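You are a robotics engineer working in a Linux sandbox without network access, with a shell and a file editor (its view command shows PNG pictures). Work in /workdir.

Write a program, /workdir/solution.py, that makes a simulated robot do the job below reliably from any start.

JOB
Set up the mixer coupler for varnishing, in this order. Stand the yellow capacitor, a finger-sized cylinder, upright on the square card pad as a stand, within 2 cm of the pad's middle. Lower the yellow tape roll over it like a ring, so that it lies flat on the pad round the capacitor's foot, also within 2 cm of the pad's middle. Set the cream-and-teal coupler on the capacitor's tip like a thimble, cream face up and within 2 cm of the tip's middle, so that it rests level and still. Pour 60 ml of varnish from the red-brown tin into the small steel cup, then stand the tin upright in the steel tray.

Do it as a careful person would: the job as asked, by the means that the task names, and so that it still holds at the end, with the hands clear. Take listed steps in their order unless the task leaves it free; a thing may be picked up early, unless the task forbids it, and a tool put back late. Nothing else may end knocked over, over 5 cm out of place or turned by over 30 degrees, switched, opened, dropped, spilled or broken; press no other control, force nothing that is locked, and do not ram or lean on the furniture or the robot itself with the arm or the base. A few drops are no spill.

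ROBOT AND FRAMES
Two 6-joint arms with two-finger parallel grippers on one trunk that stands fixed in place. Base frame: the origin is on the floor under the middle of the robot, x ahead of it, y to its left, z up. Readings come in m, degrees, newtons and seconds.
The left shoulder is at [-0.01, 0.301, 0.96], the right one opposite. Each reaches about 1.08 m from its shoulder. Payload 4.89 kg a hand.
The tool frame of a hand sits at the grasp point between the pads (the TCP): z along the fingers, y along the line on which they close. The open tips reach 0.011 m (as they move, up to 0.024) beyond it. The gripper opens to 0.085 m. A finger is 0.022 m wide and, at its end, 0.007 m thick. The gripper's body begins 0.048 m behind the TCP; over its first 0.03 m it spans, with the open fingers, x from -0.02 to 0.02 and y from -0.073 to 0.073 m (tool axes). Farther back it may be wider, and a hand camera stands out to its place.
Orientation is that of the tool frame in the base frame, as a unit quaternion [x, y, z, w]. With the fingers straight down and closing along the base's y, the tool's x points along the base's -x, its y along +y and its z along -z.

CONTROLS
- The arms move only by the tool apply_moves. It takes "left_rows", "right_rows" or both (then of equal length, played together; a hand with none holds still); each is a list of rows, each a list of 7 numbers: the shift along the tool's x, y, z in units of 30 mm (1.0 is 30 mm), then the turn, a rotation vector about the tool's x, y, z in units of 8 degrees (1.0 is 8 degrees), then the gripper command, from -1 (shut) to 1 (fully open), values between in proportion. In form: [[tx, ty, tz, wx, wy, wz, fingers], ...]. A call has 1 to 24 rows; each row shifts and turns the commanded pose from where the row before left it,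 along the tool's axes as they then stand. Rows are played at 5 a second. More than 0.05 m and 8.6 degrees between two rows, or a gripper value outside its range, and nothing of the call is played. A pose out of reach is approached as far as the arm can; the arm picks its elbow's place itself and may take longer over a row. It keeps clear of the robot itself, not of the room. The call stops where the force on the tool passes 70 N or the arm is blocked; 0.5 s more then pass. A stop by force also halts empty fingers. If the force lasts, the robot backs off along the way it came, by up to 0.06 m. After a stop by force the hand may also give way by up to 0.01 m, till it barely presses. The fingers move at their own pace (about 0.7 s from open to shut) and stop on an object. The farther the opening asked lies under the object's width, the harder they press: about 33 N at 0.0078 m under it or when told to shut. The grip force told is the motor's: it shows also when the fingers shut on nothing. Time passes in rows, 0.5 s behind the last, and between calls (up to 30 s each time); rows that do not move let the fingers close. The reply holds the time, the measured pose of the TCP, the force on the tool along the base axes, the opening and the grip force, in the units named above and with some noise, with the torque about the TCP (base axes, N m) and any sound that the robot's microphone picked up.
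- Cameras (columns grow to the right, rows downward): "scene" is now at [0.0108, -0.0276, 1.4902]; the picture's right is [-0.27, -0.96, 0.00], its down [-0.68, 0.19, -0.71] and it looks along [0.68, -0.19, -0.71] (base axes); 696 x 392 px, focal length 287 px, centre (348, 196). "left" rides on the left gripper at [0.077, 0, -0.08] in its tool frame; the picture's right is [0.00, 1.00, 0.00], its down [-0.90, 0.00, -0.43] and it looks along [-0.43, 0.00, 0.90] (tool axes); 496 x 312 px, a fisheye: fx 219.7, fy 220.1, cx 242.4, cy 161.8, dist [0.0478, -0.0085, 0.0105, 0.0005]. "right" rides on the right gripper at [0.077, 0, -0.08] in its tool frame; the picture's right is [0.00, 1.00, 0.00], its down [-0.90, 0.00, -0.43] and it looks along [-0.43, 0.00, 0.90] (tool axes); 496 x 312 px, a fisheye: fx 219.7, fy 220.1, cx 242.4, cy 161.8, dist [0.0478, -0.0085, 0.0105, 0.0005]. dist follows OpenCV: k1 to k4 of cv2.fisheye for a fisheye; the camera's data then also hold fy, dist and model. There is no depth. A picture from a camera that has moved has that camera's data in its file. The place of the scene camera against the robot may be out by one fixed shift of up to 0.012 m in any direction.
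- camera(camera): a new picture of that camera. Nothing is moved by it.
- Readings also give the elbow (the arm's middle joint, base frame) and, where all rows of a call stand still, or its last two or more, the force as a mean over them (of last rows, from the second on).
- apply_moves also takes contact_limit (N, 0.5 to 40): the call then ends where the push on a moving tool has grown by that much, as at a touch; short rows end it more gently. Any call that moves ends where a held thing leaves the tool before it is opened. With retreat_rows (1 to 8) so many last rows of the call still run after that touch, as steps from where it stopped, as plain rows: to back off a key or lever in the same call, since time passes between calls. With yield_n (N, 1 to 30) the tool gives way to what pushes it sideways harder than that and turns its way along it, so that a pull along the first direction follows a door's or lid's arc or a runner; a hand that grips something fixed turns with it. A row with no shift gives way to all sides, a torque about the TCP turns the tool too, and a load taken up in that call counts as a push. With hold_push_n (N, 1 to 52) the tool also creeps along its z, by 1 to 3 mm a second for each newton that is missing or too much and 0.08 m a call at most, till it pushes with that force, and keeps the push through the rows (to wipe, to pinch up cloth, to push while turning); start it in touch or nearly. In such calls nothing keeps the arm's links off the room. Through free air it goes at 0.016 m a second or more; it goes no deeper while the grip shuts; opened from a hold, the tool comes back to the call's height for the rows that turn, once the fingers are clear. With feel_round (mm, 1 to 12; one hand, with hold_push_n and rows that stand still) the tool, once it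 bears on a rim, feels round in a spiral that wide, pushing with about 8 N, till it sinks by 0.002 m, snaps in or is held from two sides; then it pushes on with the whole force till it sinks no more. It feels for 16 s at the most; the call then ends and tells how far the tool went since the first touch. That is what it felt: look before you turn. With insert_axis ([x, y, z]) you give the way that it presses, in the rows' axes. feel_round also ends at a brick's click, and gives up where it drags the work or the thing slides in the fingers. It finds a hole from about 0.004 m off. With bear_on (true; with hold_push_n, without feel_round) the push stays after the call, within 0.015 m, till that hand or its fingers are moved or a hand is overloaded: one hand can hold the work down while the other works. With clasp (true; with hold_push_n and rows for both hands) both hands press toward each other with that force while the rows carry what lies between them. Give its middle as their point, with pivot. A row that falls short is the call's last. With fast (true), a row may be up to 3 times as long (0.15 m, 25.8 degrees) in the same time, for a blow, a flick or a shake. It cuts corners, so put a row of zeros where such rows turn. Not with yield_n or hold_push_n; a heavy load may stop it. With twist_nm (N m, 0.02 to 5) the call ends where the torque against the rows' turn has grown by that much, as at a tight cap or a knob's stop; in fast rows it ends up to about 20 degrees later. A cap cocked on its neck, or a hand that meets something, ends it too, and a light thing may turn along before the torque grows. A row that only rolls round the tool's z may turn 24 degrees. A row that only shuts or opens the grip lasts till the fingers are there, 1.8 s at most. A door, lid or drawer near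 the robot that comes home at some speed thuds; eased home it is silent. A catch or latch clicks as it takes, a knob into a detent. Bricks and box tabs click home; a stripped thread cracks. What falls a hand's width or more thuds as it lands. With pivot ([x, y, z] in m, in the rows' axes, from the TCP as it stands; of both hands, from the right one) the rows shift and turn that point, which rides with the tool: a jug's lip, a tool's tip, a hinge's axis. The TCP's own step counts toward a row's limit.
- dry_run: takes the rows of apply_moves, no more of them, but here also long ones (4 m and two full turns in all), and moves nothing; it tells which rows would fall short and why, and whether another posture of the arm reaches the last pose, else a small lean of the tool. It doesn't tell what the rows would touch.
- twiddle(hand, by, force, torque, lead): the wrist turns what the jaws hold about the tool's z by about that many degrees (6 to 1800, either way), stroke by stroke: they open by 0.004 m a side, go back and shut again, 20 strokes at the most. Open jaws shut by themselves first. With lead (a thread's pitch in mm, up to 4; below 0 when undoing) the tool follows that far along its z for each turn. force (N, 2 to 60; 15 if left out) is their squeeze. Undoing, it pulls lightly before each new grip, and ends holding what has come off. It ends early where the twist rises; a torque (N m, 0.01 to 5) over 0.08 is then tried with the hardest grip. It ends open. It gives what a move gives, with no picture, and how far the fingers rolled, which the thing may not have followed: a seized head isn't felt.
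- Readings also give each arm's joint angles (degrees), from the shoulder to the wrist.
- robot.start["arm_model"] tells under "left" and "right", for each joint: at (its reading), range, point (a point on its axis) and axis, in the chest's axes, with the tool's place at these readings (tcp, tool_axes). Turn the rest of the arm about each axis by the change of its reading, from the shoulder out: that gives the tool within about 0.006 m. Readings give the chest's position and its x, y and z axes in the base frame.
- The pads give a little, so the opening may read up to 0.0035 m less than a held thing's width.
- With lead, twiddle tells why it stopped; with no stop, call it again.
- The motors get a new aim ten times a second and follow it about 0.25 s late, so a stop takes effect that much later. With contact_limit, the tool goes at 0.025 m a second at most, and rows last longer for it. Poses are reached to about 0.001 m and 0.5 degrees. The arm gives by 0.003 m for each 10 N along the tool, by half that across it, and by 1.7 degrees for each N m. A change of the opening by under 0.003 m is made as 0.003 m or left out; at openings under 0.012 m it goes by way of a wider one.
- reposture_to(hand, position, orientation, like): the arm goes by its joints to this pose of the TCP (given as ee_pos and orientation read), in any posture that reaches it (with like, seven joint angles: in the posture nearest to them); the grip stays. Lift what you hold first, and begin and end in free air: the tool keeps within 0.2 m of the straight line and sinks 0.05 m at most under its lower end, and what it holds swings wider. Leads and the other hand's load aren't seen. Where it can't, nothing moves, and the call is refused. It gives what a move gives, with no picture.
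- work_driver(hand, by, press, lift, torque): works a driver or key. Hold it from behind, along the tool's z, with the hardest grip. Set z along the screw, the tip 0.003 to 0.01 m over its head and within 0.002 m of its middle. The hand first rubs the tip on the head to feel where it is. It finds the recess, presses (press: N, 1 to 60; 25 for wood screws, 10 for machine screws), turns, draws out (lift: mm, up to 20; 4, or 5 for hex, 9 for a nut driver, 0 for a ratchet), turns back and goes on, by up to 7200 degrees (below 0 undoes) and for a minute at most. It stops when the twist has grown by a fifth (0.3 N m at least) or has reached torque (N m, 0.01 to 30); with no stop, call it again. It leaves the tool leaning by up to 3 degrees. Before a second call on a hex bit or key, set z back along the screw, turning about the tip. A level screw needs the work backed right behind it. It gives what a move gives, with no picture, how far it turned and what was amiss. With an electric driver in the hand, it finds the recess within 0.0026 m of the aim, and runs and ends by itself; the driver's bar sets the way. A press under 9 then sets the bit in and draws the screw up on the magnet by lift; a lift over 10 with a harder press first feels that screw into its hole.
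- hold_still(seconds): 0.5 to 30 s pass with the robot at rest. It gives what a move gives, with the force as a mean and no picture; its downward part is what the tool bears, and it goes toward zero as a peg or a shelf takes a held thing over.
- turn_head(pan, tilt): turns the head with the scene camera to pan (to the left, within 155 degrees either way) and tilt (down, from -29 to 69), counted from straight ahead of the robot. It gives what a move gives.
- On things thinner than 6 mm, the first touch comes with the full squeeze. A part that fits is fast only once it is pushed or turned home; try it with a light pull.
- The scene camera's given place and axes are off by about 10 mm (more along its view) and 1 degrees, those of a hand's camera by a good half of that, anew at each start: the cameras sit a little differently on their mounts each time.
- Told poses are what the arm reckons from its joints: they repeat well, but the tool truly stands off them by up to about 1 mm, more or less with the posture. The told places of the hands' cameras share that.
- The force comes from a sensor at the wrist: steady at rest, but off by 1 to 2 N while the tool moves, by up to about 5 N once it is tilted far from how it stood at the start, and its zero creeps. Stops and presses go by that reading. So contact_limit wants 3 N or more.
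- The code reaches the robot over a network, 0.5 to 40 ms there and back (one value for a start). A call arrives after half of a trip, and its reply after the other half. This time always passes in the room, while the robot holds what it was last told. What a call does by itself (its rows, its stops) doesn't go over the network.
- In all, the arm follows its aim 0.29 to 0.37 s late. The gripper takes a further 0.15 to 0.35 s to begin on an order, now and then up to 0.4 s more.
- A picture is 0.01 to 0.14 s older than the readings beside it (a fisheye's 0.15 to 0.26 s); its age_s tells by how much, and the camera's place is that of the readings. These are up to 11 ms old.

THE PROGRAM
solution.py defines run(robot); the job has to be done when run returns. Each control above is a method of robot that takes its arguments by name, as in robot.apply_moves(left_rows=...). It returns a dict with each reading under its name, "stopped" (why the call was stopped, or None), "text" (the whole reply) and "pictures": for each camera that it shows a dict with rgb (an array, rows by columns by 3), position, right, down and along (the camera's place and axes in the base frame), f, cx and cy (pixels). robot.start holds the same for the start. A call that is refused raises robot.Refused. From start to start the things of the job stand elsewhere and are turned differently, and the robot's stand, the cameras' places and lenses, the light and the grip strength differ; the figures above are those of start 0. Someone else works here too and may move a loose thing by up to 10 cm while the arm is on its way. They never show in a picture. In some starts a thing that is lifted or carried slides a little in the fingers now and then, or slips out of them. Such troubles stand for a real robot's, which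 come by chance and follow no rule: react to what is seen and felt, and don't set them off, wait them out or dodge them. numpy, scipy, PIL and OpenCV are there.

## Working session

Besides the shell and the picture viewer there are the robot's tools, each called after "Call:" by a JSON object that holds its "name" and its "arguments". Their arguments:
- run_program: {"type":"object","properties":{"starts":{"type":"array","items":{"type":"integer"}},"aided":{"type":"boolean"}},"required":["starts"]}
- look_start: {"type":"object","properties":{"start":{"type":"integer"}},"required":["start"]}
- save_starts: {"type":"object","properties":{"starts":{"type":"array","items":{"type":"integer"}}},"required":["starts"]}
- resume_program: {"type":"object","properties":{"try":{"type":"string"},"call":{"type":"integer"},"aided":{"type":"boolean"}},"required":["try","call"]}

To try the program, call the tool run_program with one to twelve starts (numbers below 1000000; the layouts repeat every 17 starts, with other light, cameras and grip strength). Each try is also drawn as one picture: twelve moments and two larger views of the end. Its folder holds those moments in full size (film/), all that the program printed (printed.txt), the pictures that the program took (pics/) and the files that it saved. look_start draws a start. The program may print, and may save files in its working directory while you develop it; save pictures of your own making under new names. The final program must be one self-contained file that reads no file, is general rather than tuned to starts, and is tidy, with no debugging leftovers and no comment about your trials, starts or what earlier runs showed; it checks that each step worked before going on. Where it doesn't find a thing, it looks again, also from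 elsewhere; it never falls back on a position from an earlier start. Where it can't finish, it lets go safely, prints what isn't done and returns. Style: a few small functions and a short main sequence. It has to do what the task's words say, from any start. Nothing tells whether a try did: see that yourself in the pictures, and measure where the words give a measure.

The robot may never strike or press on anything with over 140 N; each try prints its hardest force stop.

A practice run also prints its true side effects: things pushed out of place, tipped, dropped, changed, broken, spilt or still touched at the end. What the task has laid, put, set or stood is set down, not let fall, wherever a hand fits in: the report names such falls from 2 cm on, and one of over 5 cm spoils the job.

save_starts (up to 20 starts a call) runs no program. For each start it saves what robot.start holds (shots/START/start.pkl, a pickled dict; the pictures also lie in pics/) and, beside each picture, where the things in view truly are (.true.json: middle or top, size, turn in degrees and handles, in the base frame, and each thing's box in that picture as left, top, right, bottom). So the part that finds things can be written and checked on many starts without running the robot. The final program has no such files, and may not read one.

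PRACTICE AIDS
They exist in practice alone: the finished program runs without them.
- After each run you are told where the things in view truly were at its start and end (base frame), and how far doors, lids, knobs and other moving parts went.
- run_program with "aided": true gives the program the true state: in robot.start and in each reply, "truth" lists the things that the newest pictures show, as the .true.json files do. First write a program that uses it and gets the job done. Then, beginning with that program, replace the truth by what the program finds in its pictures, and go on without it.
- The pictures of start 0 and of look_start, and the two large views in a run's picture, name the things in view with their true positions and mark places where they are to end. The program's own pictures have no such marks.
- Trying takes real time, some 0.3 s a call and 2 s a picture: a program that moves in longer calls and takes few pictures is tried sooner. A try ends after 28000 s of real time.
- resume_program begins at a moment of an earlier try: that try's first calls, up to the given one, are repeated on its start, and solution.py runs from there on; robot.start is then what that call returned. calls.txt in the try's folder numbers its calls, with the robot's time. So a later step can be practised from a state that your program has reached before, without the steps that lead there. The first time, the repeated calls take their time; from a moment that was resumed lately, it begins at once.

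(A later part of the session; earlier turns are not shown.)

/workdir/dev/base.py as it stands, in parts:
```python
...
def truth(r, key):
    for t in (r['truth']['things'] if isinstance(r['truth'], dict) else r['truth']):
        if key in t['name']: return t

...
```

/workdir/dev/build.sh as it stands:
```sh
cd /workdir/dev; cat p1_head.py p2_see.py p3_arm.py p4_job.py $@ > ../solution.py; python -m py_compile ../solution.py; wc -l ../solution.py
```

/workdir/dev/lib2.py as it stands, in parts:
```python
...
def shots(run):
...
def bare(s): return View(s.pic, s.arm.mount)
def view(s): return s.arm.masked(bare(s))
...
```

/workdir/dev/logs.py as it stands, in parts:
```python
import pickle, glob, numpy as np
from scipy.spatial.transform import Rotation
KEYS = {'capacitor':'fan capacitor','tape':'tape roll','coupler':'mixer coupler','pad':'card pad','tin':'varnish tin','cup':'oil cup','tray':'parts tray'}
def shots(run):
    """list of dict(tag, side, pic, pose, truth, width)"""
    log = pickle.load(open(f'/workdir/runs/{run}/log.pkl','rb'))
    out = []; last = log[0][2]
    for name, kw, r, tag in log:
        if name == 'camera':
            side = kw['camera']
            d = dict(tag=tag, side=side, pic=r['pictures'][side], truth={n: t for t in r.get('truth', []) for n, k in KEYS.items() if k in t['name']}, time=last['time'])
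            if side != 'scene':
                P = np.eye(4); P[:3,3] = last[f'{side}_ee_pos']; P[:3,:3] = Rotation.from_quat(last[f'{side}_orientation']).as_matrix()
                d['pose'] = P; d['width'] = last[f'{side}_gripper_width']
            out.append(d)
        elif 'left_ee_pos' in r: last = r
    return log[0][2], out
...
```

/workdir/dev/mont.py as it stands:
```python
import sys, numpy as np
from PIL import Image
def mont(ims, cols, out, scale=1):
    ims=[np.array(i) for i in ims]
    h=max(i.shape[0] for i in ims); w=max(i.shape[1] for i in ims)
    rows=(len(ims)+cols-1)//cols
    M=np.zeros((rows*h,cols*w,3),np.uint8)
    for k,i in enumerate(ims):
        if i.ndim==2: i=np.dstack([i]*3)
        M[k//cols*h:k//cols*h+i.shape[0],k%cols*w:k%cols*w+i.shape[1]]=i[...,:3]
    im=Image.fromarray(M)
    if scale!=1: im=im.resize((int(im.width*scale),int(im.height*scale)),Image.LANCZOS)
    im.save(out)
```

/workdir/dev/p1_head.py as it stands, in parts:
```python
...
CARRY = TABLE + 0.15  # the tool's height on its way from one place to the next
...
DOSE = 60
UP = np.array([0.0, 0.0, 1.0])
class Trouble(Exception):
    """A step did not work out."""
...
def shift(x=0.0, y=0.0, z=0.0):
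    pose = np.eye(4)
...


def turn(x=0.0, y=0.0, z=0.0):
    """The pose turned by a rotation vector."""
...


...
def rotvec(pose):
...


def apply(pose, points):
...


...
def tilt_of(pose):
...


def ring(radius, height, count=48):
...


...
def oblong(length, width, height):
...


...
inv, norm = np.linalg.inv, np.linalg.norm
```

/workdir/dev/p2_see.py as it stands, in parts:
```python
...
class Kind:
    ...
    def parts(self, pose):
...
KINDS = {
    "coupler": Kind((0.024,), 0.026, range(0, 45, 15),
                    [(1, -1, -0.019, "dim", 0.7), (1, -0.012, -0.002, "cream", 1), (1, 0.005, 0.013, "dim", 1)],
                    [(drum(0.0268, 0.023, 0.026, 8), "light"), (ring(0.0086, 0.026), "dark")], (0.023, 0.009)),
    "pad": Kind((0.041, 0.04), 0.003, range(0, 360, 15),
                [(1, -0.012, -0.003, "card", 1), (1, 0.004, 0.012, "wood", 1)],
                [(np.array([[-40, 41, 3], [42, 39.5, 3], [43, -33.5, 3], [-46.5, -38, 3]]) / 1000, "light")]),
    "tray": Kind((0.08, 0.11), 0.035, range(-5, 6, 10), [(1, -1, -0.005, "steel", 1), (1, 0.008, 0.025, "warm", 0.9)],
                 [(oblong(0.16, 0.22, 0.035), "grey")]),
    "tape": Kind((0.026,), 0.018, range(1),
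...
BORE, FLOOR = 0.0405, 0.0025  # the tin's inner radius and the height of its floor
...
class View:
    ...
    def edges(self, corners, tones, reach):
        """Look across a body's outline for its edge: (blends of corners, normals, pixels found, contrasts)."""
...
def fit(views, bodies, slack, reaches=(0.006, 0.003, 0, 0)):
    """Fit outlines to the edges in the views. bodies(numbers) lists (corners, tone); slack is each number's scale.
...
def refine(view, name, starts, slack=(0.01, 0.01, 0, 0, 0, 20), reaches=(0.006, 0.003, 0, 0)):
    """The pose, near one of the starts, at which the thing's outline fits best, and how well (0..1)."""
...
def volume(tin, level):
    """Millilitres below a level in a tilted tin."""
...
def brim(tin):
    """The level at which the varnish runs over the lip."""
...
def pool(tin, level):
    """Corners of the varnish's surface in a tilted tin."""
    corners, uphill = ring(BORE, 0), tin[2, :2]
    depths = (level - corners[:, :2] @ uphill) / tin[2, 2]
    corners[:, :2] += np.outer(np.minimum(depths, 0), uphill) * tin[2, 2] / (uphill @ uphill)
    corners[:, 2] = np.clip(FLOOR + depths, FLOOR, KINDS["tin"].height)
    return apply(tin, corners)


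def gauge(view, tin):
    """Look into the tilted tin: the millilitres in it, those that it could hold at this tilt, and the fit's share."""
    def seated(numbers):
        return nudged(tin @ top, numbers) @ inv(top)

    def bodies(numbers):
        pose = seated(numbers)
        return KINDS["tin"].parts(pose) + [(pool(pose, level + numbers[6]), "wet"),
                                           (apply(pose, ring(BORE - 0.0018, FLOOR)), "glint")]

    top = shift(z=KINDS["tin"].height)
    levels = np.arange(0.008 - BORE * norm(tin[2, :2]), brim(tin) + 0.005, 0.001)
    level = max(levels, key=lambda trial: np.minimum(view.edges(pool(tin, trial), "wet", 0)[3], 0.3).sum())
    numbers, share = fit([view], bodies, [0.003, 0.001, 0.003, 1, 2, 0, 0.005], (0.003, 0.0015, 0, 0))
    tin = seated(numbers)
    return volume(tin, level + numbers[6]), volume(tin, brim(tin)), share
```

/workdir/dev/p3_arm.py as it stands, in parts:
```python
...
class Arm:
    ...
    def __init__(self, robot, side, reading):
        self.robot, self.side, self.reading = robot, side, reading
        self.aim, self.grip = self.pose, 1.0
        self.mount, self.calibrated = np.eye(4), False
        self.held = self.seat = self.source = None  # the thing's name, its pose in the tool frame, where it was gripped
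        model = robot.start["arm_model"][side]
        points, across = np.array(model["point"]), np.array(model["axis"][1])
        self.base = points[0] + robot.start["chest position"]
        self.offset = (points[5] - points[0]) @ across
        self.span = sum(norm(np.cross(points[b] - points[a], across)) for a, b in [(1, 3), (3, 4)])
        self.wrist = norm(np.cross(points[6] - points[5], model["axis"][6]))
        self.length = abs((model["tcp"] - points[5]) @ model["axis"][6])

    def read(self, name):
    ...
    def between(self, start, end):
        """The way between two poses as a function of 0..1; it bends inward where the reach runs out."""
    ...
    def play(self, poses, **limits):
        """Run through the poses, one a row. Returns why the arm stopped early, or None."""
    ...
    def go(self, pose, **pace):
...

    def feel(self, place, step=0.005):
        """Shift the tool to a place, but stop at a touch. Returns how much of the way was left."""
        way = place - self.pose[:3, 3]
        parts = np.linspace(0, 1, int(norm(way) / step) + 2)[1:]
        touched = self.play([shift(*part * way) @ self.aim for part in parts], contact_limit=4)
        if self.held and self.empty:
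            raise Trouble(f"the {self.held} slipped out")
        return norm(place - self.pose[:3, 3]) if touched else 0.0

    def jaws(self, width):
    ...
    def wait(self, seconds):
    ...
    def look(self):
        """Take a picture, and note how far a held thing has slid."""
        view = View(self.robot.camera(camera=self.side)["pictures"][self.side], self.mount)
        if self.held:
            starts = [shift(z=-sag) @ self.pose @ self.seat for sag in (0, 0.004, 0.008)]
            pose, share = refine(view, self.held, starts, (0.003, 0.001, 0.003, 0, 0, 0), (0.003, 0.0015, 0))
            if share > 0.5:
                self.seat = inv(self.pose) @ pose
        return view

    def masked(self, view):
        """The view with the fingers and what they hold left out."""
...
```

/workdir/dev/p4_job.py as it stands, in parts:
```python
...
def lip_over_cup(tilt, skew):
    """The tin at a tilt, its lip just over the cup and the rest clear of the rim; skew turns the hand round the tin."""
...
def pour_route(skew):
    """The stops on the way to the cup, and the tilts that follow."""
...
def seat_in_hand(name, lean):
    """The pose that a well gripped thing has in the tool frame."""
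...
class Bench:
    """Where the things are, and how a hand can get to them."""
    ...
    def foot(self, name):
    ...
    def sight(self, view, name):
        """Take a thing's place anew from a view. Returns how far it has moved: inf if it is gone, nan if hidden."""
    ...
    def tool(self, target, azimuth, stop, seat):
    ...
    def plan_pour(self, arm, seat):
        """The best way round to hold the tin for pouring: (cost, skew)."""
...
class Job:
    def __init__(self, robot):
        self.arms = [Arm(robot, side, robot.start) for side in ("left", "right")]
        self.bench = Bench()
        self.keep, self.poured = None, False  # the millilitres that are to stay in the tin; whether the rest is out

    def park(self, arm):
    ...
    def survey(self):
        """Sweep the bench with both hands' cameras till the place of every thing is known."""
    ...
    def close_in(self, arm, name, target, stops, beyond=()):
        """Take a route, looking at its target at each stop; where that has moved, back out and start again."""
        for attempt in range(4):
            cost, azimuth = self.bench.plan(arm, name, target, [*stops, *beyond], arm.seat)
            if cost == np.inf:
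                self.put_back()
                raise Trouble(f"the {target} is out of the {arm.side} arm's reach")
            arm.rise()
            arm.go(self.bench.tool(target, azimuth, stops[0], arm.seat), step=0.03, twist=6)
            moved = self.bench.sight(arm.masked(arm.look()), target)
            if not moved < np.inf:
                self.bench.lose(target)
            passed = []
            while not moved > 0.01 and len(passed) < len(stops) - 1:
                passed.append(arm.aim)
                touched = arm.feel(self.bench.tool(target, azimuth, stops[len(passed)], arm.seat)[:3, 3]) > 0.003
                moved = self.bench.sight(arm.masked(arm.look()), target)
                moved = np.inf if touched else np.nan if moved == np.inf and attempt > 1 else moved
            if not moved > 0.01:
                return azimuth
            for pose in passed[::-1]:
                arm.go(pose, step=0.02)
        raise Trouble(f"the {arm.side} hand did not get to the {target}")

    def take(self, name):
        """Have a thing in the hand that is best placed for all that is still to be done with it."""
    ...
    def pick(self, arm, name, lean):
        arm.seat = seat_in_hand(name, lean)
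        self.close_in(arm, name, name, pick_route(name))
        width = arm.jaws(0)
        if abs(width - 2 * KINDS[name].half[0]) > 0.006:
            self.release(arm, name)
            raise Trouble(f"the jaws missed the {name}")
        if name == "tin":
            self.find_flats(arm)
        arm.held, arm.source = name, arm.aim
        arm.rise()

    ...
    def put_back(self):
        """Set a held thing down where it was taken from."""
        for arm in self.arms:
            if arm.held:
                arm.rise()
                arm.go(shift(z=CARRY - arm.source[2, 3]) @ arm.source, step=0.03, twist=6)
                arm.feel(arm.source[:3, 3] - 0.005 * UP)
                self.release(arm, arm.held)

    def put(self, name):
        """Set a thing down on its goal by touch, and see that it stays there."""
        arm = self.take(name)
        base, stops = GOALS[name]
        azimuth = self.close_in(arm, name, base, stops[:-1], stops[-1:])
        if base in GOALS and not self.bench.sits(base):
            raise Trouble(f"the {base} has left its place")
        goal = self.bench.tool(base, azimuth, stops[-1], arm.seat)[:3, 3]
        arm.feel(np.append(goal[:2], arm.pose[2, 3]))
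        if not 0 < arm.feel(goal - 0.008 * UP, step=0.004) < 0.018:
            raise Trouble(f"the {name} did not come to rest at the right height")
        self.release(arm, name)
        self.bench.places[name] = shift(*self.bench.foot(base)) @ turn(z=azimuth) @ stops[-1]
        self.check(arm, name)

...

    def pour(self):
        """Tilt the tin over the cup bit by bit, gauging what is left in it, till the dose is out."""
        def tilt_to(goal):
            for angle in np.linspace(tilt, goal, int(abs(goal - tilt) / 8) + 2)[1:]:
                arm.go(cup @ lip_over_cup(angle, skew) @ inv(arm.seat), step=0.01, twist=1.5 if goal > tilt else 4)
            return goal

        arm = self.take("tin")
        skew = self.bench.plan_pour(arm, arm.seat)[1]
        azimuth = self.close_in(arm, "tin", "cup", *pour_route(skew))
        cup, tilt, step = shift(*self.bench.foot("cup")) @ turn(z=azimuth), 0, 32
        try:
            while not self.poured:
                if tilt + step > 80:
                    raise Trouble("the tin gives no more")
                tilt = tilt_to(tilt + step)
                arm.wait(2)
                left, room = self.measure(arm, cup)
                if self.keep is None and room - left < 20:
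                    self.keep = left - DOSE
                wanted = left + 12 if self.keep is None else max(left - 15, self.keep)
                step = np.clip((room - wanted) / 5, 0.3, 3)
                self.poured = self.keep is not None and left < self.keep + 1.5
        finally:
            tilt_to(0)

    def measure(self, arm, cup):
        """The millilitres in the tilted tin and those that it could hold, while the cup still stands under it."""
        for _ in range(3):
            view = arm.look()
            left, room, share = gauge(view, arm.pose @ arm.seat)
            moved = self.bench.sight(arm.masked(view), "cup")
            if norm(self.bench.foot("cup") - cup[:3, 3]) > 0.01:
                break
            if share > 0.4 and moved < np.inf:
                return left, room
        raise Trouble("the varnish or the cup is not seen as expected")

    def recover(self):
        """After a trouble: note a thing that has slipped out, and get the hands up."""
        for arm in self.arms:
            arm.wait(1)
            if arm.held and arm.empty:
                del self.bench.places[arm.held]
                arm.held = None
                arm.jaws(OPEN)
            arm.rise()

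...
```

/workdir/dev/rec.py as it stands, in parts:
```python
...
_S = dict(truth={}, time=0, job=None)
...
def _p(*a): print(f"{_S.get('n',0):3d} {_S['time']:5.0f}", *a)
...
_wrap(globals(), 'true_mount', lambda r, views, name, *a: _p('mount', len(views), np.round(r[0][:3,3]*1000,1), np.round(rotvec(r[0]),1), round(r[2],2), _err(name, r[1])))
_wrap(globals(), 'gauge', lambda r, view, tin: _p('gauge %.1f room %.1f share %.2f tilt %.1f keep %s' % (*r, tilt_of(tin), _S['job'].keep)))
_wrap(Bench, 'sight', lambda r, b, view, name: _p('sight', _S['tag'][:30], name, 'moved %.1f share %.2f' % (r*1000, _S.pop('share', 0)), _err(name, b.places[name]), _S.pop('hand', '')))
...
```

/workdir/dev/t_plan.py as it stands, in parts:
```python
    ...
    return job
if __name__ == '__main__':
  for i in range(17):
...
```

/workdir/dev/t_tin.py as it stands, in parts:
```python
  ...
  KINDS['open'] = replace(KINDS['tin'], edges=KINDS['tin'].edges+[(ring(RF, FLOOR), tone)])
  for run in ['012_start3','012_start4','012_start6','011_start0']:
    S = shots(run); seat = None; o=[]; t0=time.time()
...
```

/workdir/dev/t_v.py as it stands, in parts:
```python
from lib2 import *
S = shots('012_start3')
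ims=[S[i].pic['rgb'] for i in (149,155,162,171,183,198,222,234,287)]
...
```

View /tmp/m.png

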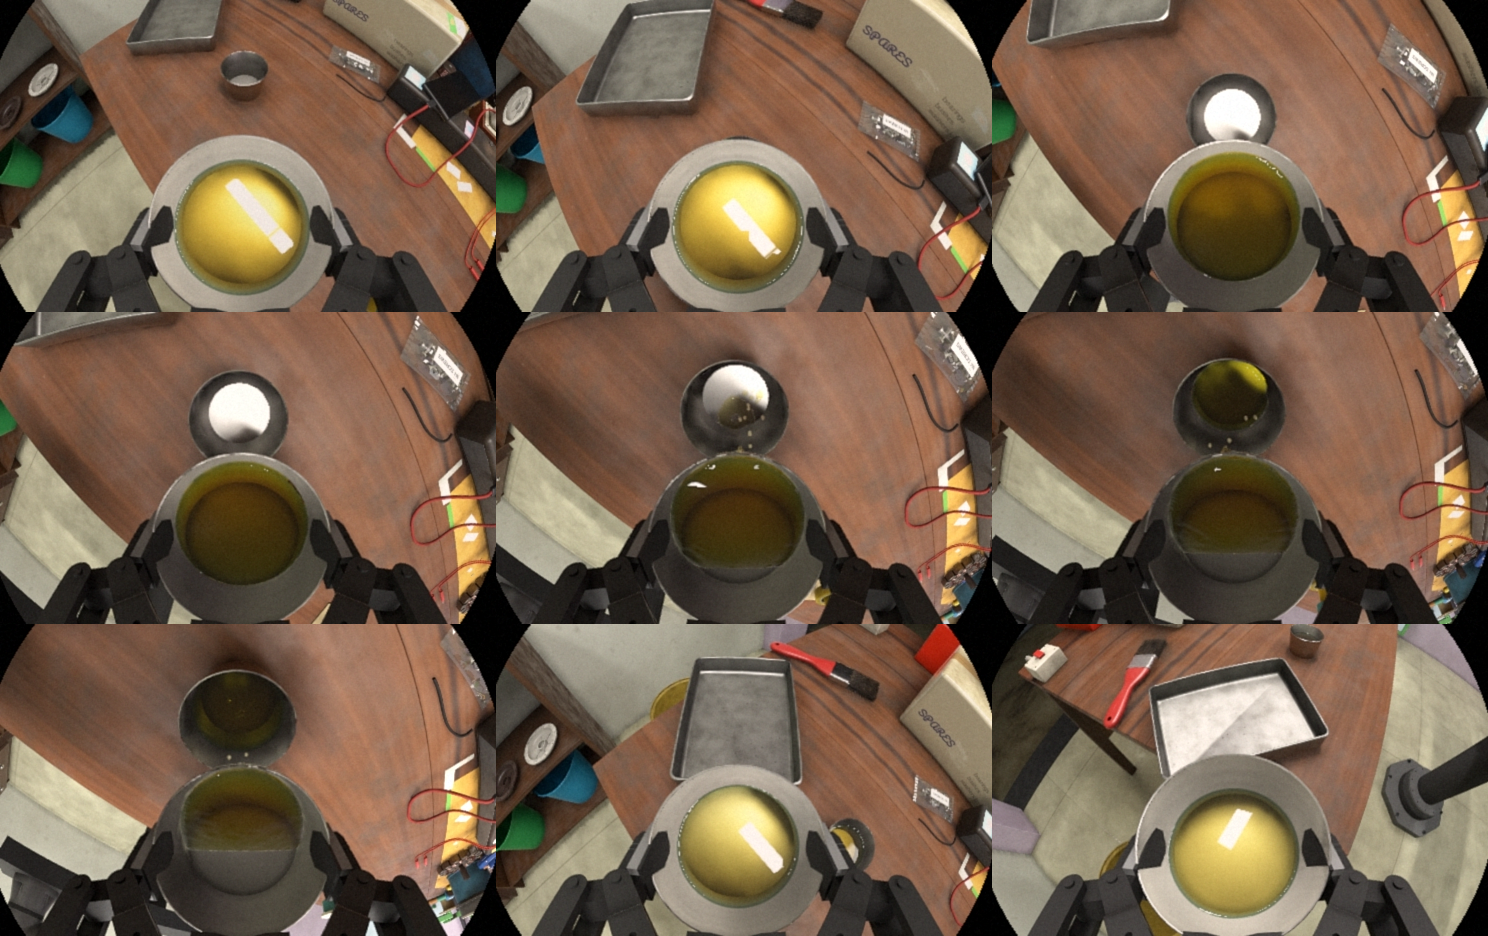

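```bash
cd /workdir/dev && cat > t_tin2.py <<'E'
from lib2 import *
def pool(tin, level):
    corners, uphill = ring(BORE, 0), tin[2, :2]
    depths = (level - corners[:, :2] @ uphill) / tin[2, 2]
    corners[:, :2] += np.outer(np.minimum(depths, 0), uphill) * tin[2, 2] / (uphill @ uphill + 1e-9)
    corners[:, 2] = np.clip(FLOOR + depths, FLOOR, KINDS["tin"].height)
    return apply(tin, corners)
def gauge2(view, tin, floor, spread=(0,-4,4), slack=3):
    def tipped(numbers):
        return tin @ top @ shift(*numbers[:3]) @ turn(y=numbers[3]) @ inv(top)
    def bodies(numbers):
        pose = tipped(numbers)
        return KINDS["tin"].parts(pose) + [(pool(pose, numbers[4]), "wet")] + [(apply(pose, ring(BORE - 0.0018, FLOOR)), "glint")]*floor
    def guess(angle):
        pose = tipped([0,0,0,angle])
        levels = np.arange(0.008 - BORE * norm(pose[2, :2]), brim(pose) + 0.005, 0.001)
        level = max(levels, key=lambda trial: np.minimum(view.edges(pool(pose, trial), "wet", 0)[3], 0.3).sum())
        start = np.array([0,0,0,angle,level])
        numbers, share = fit([view], lambda n: bodies(start+n), [0.003, 0.001, 0.003, slack, 0.005], (0.003, 0.0015, 0, 0))
        return share, tipped(start+numbers), level+numbers[4]
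    top = shift(z=KINDS["tin"].height)
    return max(map(guess, spread), key=lambda r: r[0])
if __name__ == '__main__':
 for run in ['012_start3','012_start4','012_start6','011_start0','011_start1','012_start2','012_start5']:
  S = shots(run)
  for floor in (0,1):
    seat = None; o=[]; t0=time.time()
    for i,s in S.items():
        if s.arm.held != 'tin': seat = None; continue
        if seat is None: seat = seat_in_hand('tin',45); o.append('/')
        v = bare(s); P = s.arm.pose
        starts = [shift(z=-sag) @ P @ seat for sag in (0,.004,.008)]
        q, sh = refine(v, 'tin', starts, (.003,.001,.003,0,0,0), (.003,.0015,0))
        sh, q, lev = gauge2(v, q, floor)
        seat = inv(P) @ q; t = s.truth['tin']
        o.append(f"{t['tilt']:.0f}:{tilt_of(q)-t['tilt']:+.1f} .{sh*100:.0f} {volume(q,lev):.0f}" + (f"/{volume(q,brim(q)):.0f}" if t['tilt']>38 else ''))
    print(run, floor, ' | '.join(o[:28]), round((time.time()-t0)/len(o),2))
  print()
E
python t_tin2.py
```

```text
012_start3 0 / | 4:+0.1 .81 109 | 4:-1.0 .84 108 | 7:-0.4 .88 111 | 7:-0.1 .90 111 | 25:+0.8 .91 135 | 28:+1.2 .96 133 | 27:+0.8 .94 138 | 31:-0.2 .95 135 | 34:-1.0 .94 135 | 37:-0.1 .95 130 | 40:+1.0 .88 135/142 | 42:+0.8 .88 133/132 | 45:+0.4 .85 124/118 | 45:-0.2 .85 121/121 | 46:+1.8 .90 118/106 | 47:-0.9 .81 112/114 | 47:+2.0 .85 107/101 | 48:+0.8 .82 107/101 | 50:+1.2 .79 101/91 | 50:+2.8 .83 94/84 | 53:+2.4 .80 88/74 | 53:+4.2 .75 87/68 | 53:+1.2 .72 86/79 | 53:+1.0 .75 86/80 | 54:+1.5 .79 82/74 | 10:+1.8 .83 57 | / 0.18
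012_start3 1 / | 4:-2.0 .62 123 | 4:-0.8 .59 108 | 7:-0.4 .59 111 | 7:+0.4 .65 110 | 25:+1.3 .62 134 | 28:+1.5 .65 131 | 27:+0.9 .63 138 | 31:-0.2 .64 135 | 34:+0.4 .62 132 | 37:-0.4 .62 130 | 40:-0.2 .61 136/149 | 42:+0.1 .63 133/135 | 45:+0.2 .64 124/119 | 45:-0.1 .63 121/120 | 46:-0.5 .61 118/117 | 47:+0.0 .60 111/110 | 47:+0.2 .59 109/109 | 48:+0.1 .61 107/105 | 50:-0.3 .60 102/98 | 50:+0.2 .60 96/95 | 53:-0.5 .61 90/86 | 53:-0.7 .56 90/87 | 53:-0.1 .57 87/84 | 53:+0.1 .57 87/83 | 54:-0.7 .56 84/82 | 10:+1.7 .59 57 | / 0.2

012_start4 0 / | 0:+1.8 .90 107 | 0:+1.0 .94 113 | 0:+0.4 .93 112 | 0:+0.3 .98 114 | 32:+0.8 .94 140 | 35:+0.3 .97 139 | 38:-0.2 .97 140 | 41:+0.5 .96 139/139 | 44:-0.5 .98 128/128 | 47:-0.7 .88 114/114 | 50:-0.1 .85 100/97 | 52:+1.0 .87 87/84 | 54:+1.2 .82 81/75 | 54:+1.1 .85 80/76 | 54:+1.0 .88 77/76 | 6:+0.6 .85 80 | / | 0:+2.2 .94 73 | / | 0:+0.8 .91 71 | / | 1:+0.9 .93 74 | 0:+2.3 .94 74 | 1:-0.3 .88 63 | 1:-0.5 .90 64 0.18
012_start4 1 / | 0:+0.9 .67 111 | 0:+0.9 .70 113 | 0:+0.7 .65 112 | 0:+0.5 .67 114 | 32:+1.8 .63 136 | 35:+0.4 .64 139 | 38:-0.2 .64 140 | 41:-0.1 .66 140/142 | 44:-0.3 .70 128/127 | 47:-0.7 .65 114/113 | 50:-0.6 .64 101/99 | 52:-0.0 .62 88/88 | 54:-0.4 .64 82/81 | 54:-0.5 .64 82/82 | 54:+0.1 .65 79/79 | 6:-0.3 .61 80 | / | 0:+0.9 .69 71 | / | 0:+0.4 .70 71 | / | 1:+0.3 .61 75 | 0:+1.0 .58 70 | 1:-0.8 .61 62 | 1:-0.7 .61 64 0.19

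012_start6 0 / | 0:+0.2 .87 91 | 0:+2.0 .90 78 | 0:+1.7 .87 78 | 0:+1.9 .85 78 | 32:+0.2 .94 122 | 35:+0.5 .94 121 | 38:+0.0 .100 121 | 41:-0.1 .100 120/142 | 43:+0.1 .99 121/130 | 46:-0.0 .88 114/115 | 49:+0.2 .91 100/100 | 52:+0.4 .85 88/86 | 55:+1.3 .84 75/71 | 58:-0.1 .86 64/65 | 59:+3.3 .83 58/51 | 0:+0.6 .96 49 | 0:+0.6 .91 39 | 0:+0.1 .91 38 | 0:+1.1 .93 48 0.19
012_start6 1 / | 0:+0.5 .62 90 | 0:+1.3 .63 78 | 0:+0.2 .59 89 | 0:+1.4 .58 78 | 32:+0.3 .64 122 | 35:+0.1 .66 121 | 38:-0.2 .68 121 | 41:-0.4 .70 120/144 | 43:-0.0 .70 121/131 | 46:-0.0 .64 114/115 | 49:+0.1 .66 100/100 | 52:-0.0 .64 89/88 | 55:-0.1 .63 77/76 | 58:-0.4 .66 64/66 | 59:-0.3 .62 62/63 | 0:+0.5 .70 49 | 0:+0.2 .66 40 | 0:+0.1 .65 39 | 0:+0.6 .67 48 0.2

011_start0 0 / | 0:+1.9 .79 104 | 0:+4.4 .80 102 | 0:+1.6 .82 118 | 0:+2.1 .78 96 | 32:+0.5 .93 147 | 35:+0.1 .90 147 | 38:+0.5 .89 149 | 41:-0.1 .89 145/142 | 44:-0.5 .89 133/128 | 46:-0.5 .90 122/117 | 48:-0.1 .90 111/106 | 50:+0.4 .88 99/95 | 52:+0.6 .90 90/85 | 52:+0.4 .89 88/86 | 0:+0.3 .95 60 | 3:+0.7 .81 64 | 3:+0.8 .93 62 | 3:+0.7 .82 64 0.2
011_start0 1 / | 0:+0.9 .57 121 | 0:+1.0 .56 123 | 0:+1.3 .60 103 | 0:+1.3 .58 85 | 32:+0.7 .66 146 | 35:-0.1 .62 148 | 38:+0.7 .60 148 | 41:-0.2 .62 145/143 | 44:-0.5 .63 133/128 | 46:-0.7 .65 122/119 | 48:-0.4 .66 111/107 | 50:+0.1 .64 99/96 | 52:-0.2 .67 91/88 | 52:+0.2 .66 88/87 | 0:+0.4 .68 61 | 3:-0.7 .60 66 | 3:+0.1 .65 64 | 3:-0.5 .58 68 0.22
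Traceback (most recent call last):
  File "/workdir/dev/t_tin2.py", line 37, in <module>
    print(run, floor, ' | '.join(o[:28]), round((time.time()-t0)/len(o),2))
                                                ~~~~~~~~~~~~~~~~^~~~~~~
ZeroDivisionError: float division by zero
```

```bash
cd /workdir/dev && python - <<'E'
import re
s=open('p2_see.py').read()
a=s.index('def gauge(view, tin):')
s=s[:a]+'''def gauge(view, tin):
    """Look into the tin, which may have tipped in the jaws: its pose, the varnish's level, and the fit's share."""
    def tipped(numbers):
        return tin @ top @ shift(*numbers[:3]) @ turn(y=numbers[3]) @ inv(top)

    def bodies(numbers):
        pose = tipped(numbers)
        return KINDS["tin"].parts(pose) + [(pool(pose, numbers[4]), "wet"), (apply(pose, ring(0.0387, FLOOR)), "glint")]

    def guess(angle):
        pose = tipped([0, 0, 0, angle])
        levels = np.arange(0.008 - BORE * norm(pose[2, :2]), brim(pose) + 0.005, 0.001)
        level = max(levels, key=lambda trial: np.minimum(view.edges(pool(pose, trial), "wet", 0)[3], 0.3).sum())
        start = np.array([0, 0, 0, angle, level])
        numbers, share = fit([view], lambda numbers: bodies(start + numbers), [0.003, 0.001, 0.003, 3, 0.005],
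                             (0.003, 0.0015, 0, 0))
        return tipped(start + numbers), level + numbers[4], share

    top = shift(z=KINDS["tin"].height)
    return max(map(guess, (0, -4, 4)), key=lambda result: result[2])
'''
s=s.replace("tin[2, 2] / (uphill @ uphill)\n","tin[2, 2] / (uphill @ uphill + 1e-9)\n")
s=s.replace('''[(1, -1, -0.005, "steel", 1), (1, 0.008, 0.025, "warm", 0.9)],
                 [(oblong(0.16, 0.22, 0.035), "grey")]),''','''[(1, -1, -0.005, "steel", 1), (1, 0.008, 0.025, "warm", 0.7)],
                 [(oblong(0.16, 0.22, 0.035), "grey shade")]),''')
open('p2_see.py','w').write(s)

s=open('p3_arm.py').read()
s=s.replace('''            if share > 0.5:
                self.seat = inv(self.pose) @ pose
''','''            if self.held == "tin":
                pose, level, share = gauge(view, pose)
                self.level = level if share > 0.45 else None
            if share > 0.45:
                self.seat = inv(self.pose) @ pose
''')
s=s.replace('''where it was gripped
''','''where it was gripped
        self.level = None  # of the varnish, when it was last seen in the held tin
''')
s=s.replace('''    def feel(self, place, step=0.005):
        """Shift the tool to a place, but stop at a touch. Returns how much of the way was left."""
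        way = place - self.pose[:3, 3]
        parts = np.linspace(0, 1, int(norm(way) / step) + 2)[1:]
        touched = self.play([shift(*part * way) @ self.aim for part in parts], contact_limit=4)
        if self.held and self.empty:
            raise Trouble(f"the {self.held} slipped out")
        return norm(place - self.pose[:3, 3]) if touched else 0.0
''','''    def feel(self, pose, step=0.005):
        """Bring the tool to a pose, but stop at a touch. Returns how much of the way was left."""
        move = inv(self.pose) @ pose
        way = self.between(self.aim, shift(*(self.aim - self.pose)[:3, 3]) @ pose)
        parts = np.linspace(0, 1, int(max(norm(move[:3, 3]) / step, norm(rotvec(move)) / 2)) + 2)[1:]
        touched = self.play([way(part) for part in parts], contact_limit=4)
        if self.held and self.empty:
            raise Trouble(f"the {self.held} slipped out")
        return norm((pose - self.pose)[:3, 3]) if touched else 0.0
''')
open('p3_arm.py','w').write(s)

s=open('p4_job.py').read()
s=s.replace("arm.feel(self.bench.tool(target, azimuth, stops[len(passed)], arm.seat)[:3, 3]) > 0.003","arm.feel(self.bench.tool(target, azimuth, stops[len(passed)], arm.seat)) > 0.003")
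s=s.replace('''        goal = self.bench.tool(base, azimuth, stops[-1], arm.seat)[:3, 3]
        arm.feel(np.append(goal[:2], arm.pose[2, 3]))
        if not 0 < arm.feel(goal - 0.008 * UP, step=0.004) < 0.018:
''','''        goal = self.bench.tool(base, azimuth, stops[-1], arm.seat)
        arm.feel(shift(z=arm.pose[2, 3] - goal[2, 3]) @ goal)
        if not 0 < arm.feel(shift(z=-0.008) @ goal, step=0.004) < 0.018:
''')
s=s.replace("arm.held, arm.source = name, arm.aim\n","arm.held, arm.source = name, arm.aim @ arm.seat\n")
s=s.replace('''                arm.go(shift(z=CARRY - arm.source[2, 3]) @ arm.source, step=0.03, twist=6)
                arm.feel(arm.source[:3, 3] - 0.005 * UP)
''','''                goal = arm.source @ inv(arm.seat)
                arm.go(shift(z=CARRY - goal[2, 3]) @ goal, step=0.03, twist=6)
                arm.feel(shift(z=-0.008) @ goal)
''')
a=s.index('    def pour(self):'); b=s.index('    def recover(self):')
s=s[:a]+'''    def pour(self):
        """Tilt the tin over the cup bit by bit, gauging what is left in it, till the dose is out."""
        def tilt_to(goal):
            tilt = tilt_of(arm.aim @ arm.seat)
            for angle in np.linspace(tilt, goal, int(abs(goal - tilt) / 8) + 2)[1:]:
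                arm.go(cup @ lip_over_cup(angle, skew) @ inv(arm.seat), step=0.01, twist=1.5 if goal > tilt else 4)

        arm = self.take("tin")
        skew = self.bench.plan_pour(arm, arm.seat)[1]
        azimuth = self.close_in(arm, "tin", "cup", *pour_route(skew))
        cup, tilt = shift(*self.bench.foot("cup")) @ turn(z=azimuth), 28
        try:
            while not self.poured:
                if tilt > 80:
                    raise Trouble("the tin gives no more")
                tilt_to(tilt)
                arm.wait(2)
                left, room = self.measure(arm, cup)
                if self.keep is None:
                    self.fills.append(left)
                    self.keep = np.median(self.fills[-3:]) - DOSE if room - left < 20 else None
                wanted = left + 8 if self.keep is None else max(left - 15, self.keep)
                tilt = tilt_of(arm.aim @ arm.seat) + np.clip((max(left, room - 4) - wanted) / 5, 0.3, 3)
                self.poured = self.keep is not None and left < self.keep + 1.5
        finally:
            tilt_to(0)

    def measure(self, arm, cup):
        """The millilitres in the tilted tin and those that it could hold, while the cup still stands under it."""
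        for _ in range(3):
            moved = self.bench.sight(arm.masked(arm.look()), "cup")
            if norm(self.bench.foot("cup") - cup[:3, 3]) > 0.01:
                break
            if arm.level is not None and moved < np.inf:
                tin = arm.pose @ arm.seat
                return volume(tin, arm.level), volume(tin, brim(tin))
        raise Trouble("the varnish or the cup is not seen as expected")

'''+s[b:]
s=s.replace("        self.keep, self.poured = None, False  # the millilitres that are to stay in the tin; whether the rest is out\n","        self.fills = []  # the millilitres gauged in the tin before any ran out\n        self.keep, self.poured = None, False  # the millilitres that are to stay in the tin; whether the rest is out\n")
open('p4_job.py','w').write(s)

s=open('rec.py').read()
s=s.replace("""_p('gauge %.1f room %.1f share %.2f tilt %.1f keep %s' % (*r, tilt_of(tin), _S['job'].keep)))""","""_p('gauge %.1f room %.1f share %.2f tilt %.1f keep %.1f' % (volume(*r[:2]), volume(r[0], brim(r[0])), r[2], tilt_of(r[0]), _S['job'].keep or 0)))""")
open('rec.py','w').write(s)
E
cat > spill.py <<'E'


# ---- development: pour onto the bench where the tin stood, to read the amount from the practice report
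_sight0 = Bench.sight
Bench.sight = lambda b, view, name: 0.0 if name == 'cup' else _sight0(b, view, name)
def _job_run(robot):
    job = Job(robot); job.survey()
    job.bench.places['cup'] = job.bench.places['tin'].copy()
    arm = job.take('tin')
    job.pour()
    cup = shift(*job.bench.foot('cup')); 
    here = arm.aim @ arm.seat
    for t in (10, 20, 30, 35, 40, 20, 0):
        arm.go(shift(z=0.02) @ here @ turn(y=t) @ inv(arm.seat), twist=2)
        if t >= 30: arm.wait(2); arm.look()
    print('Done', np.round(job.fills, 1), job.keep)
E
sh build.sh rec.py spill.py; time python t_locate.py
```

```text
976 ../solution.py
start0   | cou   6 0.92/0.12 | pad   6 0.93/0.13   1 | tra   4 0.90/0.27  -0 | tap   5 0.71/0.15 | cap   5 0.82/0.26 | tin   7 0.87/0.26 | cup   6 0.65/0.38 29s
start1   | cou   3 0.74/0.16 | pad   4 0.83/0.09   1 | tra   4 0.95/0.31   1 | tap   6 0.50/0.13 | cap   5 0.68/0.25 | tin   3 0.86/0.22 | cup   6 0.67/0.31 29s
start2   | cou   5 0.78/0.18 | pad   7 0.82/0.12  -1 | tra   9 0.77/0.22  -0 | tap   6 0.54/0.13 | cap   3 0.74/0.25 | tin  11 0.65/0.24 | cup  10 0.71/0.28 29s
start3   | cou   1 0.87/0.00 | pad   1 0.92/0.12   0 | tra   4 0.76/0.36   0 | tap   3 0.85/0.17 | cap   4 0.78/0.26 | tin   2 0.94/0.20 | cup   4 0.93/0.38 29s
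start4   | cou   8 0.91/0.00 | pad   6 0.77/0.00   1 | tra  16 0.63/0.26   0 | tap   7 0.74/0.15 | cap   7 0.83/0.22 | tin  11 0.65/0.23 | cup  11 0.85/0.33 26s
start5   | cou   6 0.85/0.14 | pad   6 0.74/0.08   0 | tra   6 0.88/0.28  -1 | tap   6 0.67/0.14 | cap   6 0.66/0.23 | tin   5 0.77/0.18 | cup   8 0.66/0.36 27s
start6   | cou   6 0.91/0.37 | pad   6 0.85/0.11   0 | tra   7 0.71/0.32  -1 | tap   9 0.94/0.15 | cap   7 0.92/0.20 | tin   7 0.76/0.21 | cup   8 0.73/0.25 28s
start12  | cou   3 0.88/0.20 | pad   4 0.88/0.00   0 | tra   7 0.83/0.28  -0 | tap   4 0.44/0.14 | cap   4 0.86/0.24 | tin   3 0.74/0.22 | cup   3 0.81/0.40 26s
start17  | cou   4 0.89/0.00 | pad   4 0.90/0.09  -0 | tra  10 0.68/0.36  -1 | tap   4 0.69/0.15 | cap   3 0.72/0.23 | tin   9 0.78/0.23 | cup   3 0.78/0.29 29s
start18  | cou   5 0.89/0.00 | pad   7 0.88/0.14  -0 | tra   7 0.94/0.28  -0 | tap   6 0.68/0.14 | cap   8 0.77/0.24 | tin   6 0.88/0.21 | cup   9 0.64/0.33 27s
start19  | cou   8 0.71/0.15 | pad   8 0.74/0.11   0 | tra   9 0.83/0.28  -1 | tap   9 0.43/0.16 | cap   9 0.61/0.23 | tin   7 0.68/0.23 | cup   6 0.80/0.25 29s
start20  | cou   5 0.70/0.00 | pad   4 0.84/0.09   0 | tra   8 0.74/0.31   0 | tap   7 0.80/0.14 | cap   7 0.88/0.27 | tin   5 0.90/0.24 | cup   6 0.83/0.42 29s
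start21  | cou   8 0.86/0.15 | pad   2 0.75/0.00   1 | tra   6 0.46/0.31   1 | tap   8 0.66/0.15 | cap  11 0.66/0.36 | tin   3 0.78/0.23 | cup   1 0.77/0.39 28s
start22  | cou   3 0.87/0.13 | pad   2 0.80/0.11   1 | tra   8 0.86/0.28  -0 | tap   2 0.88/0.15 | cap   5 0.83/0.27 | tin   2 0.60/0.27 | cup   7 0.57/0.41 30s
start23  | cou   9 0.70/0.31 | pad  10 0.77/0.09  -0 | tra  11 0.62/0.28  -1 | tap   8 0.69/0.16 | cap  10 0.75/0.21 | tin  11 0.38/0.22 | cup   4 0.68/0.25 30s
start24  | cou   4 0.93/0.18 | pad   6 0.88/0.11  -0 | tra  11 0.88/0.19  -0 | tap   6 0.75/0.14 | cap   6 0.83/0.24 | tin  10 0.70/0.23 | cup   5 0.79/0.46 32s
start25  | cou   2 0.97/0.13 | pad   3 0.89/0.09   1 | tra   8 0.85/0.27   1 | tap   6 0.60/0.15 | cap   5 0.71/0.30 | tin   5 0.91/0.19 | cup   5 0.85/0.35 30s
start26  | cou  10 0.92/0.42 | pad   9 0.81/0.12  -0 | tra   3 0.72/0.27  -1 | tap  11 0.76/0.18 | cap  15 0.88/0.63 | tin   3 0.88/0.22 | cup   4 0.71/0.34 27s
start27  | cou   2 0.97/0.15 | pad   2 0.91/0.09   0 | tra   6 0.71/0.24  -1 | tap   3 0.80/0.13 | cap   2 0.87/0.26 | tin   3 0.57/0.28 | cup   2 0.69/0.41 29s
start28  | cou   4 0.92/0.18 | pad   3 0.91/0.07  -0 | tra   7 0.80/0.25  -1 | tap   3 0.70/0.14 | cap   4 0.77/0.22 | tin  10 0.74/0.24 | cup   9 0.86/0.42 29s
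real	4m49.637s
user	9m17.954s
sys	0m8.864s
```

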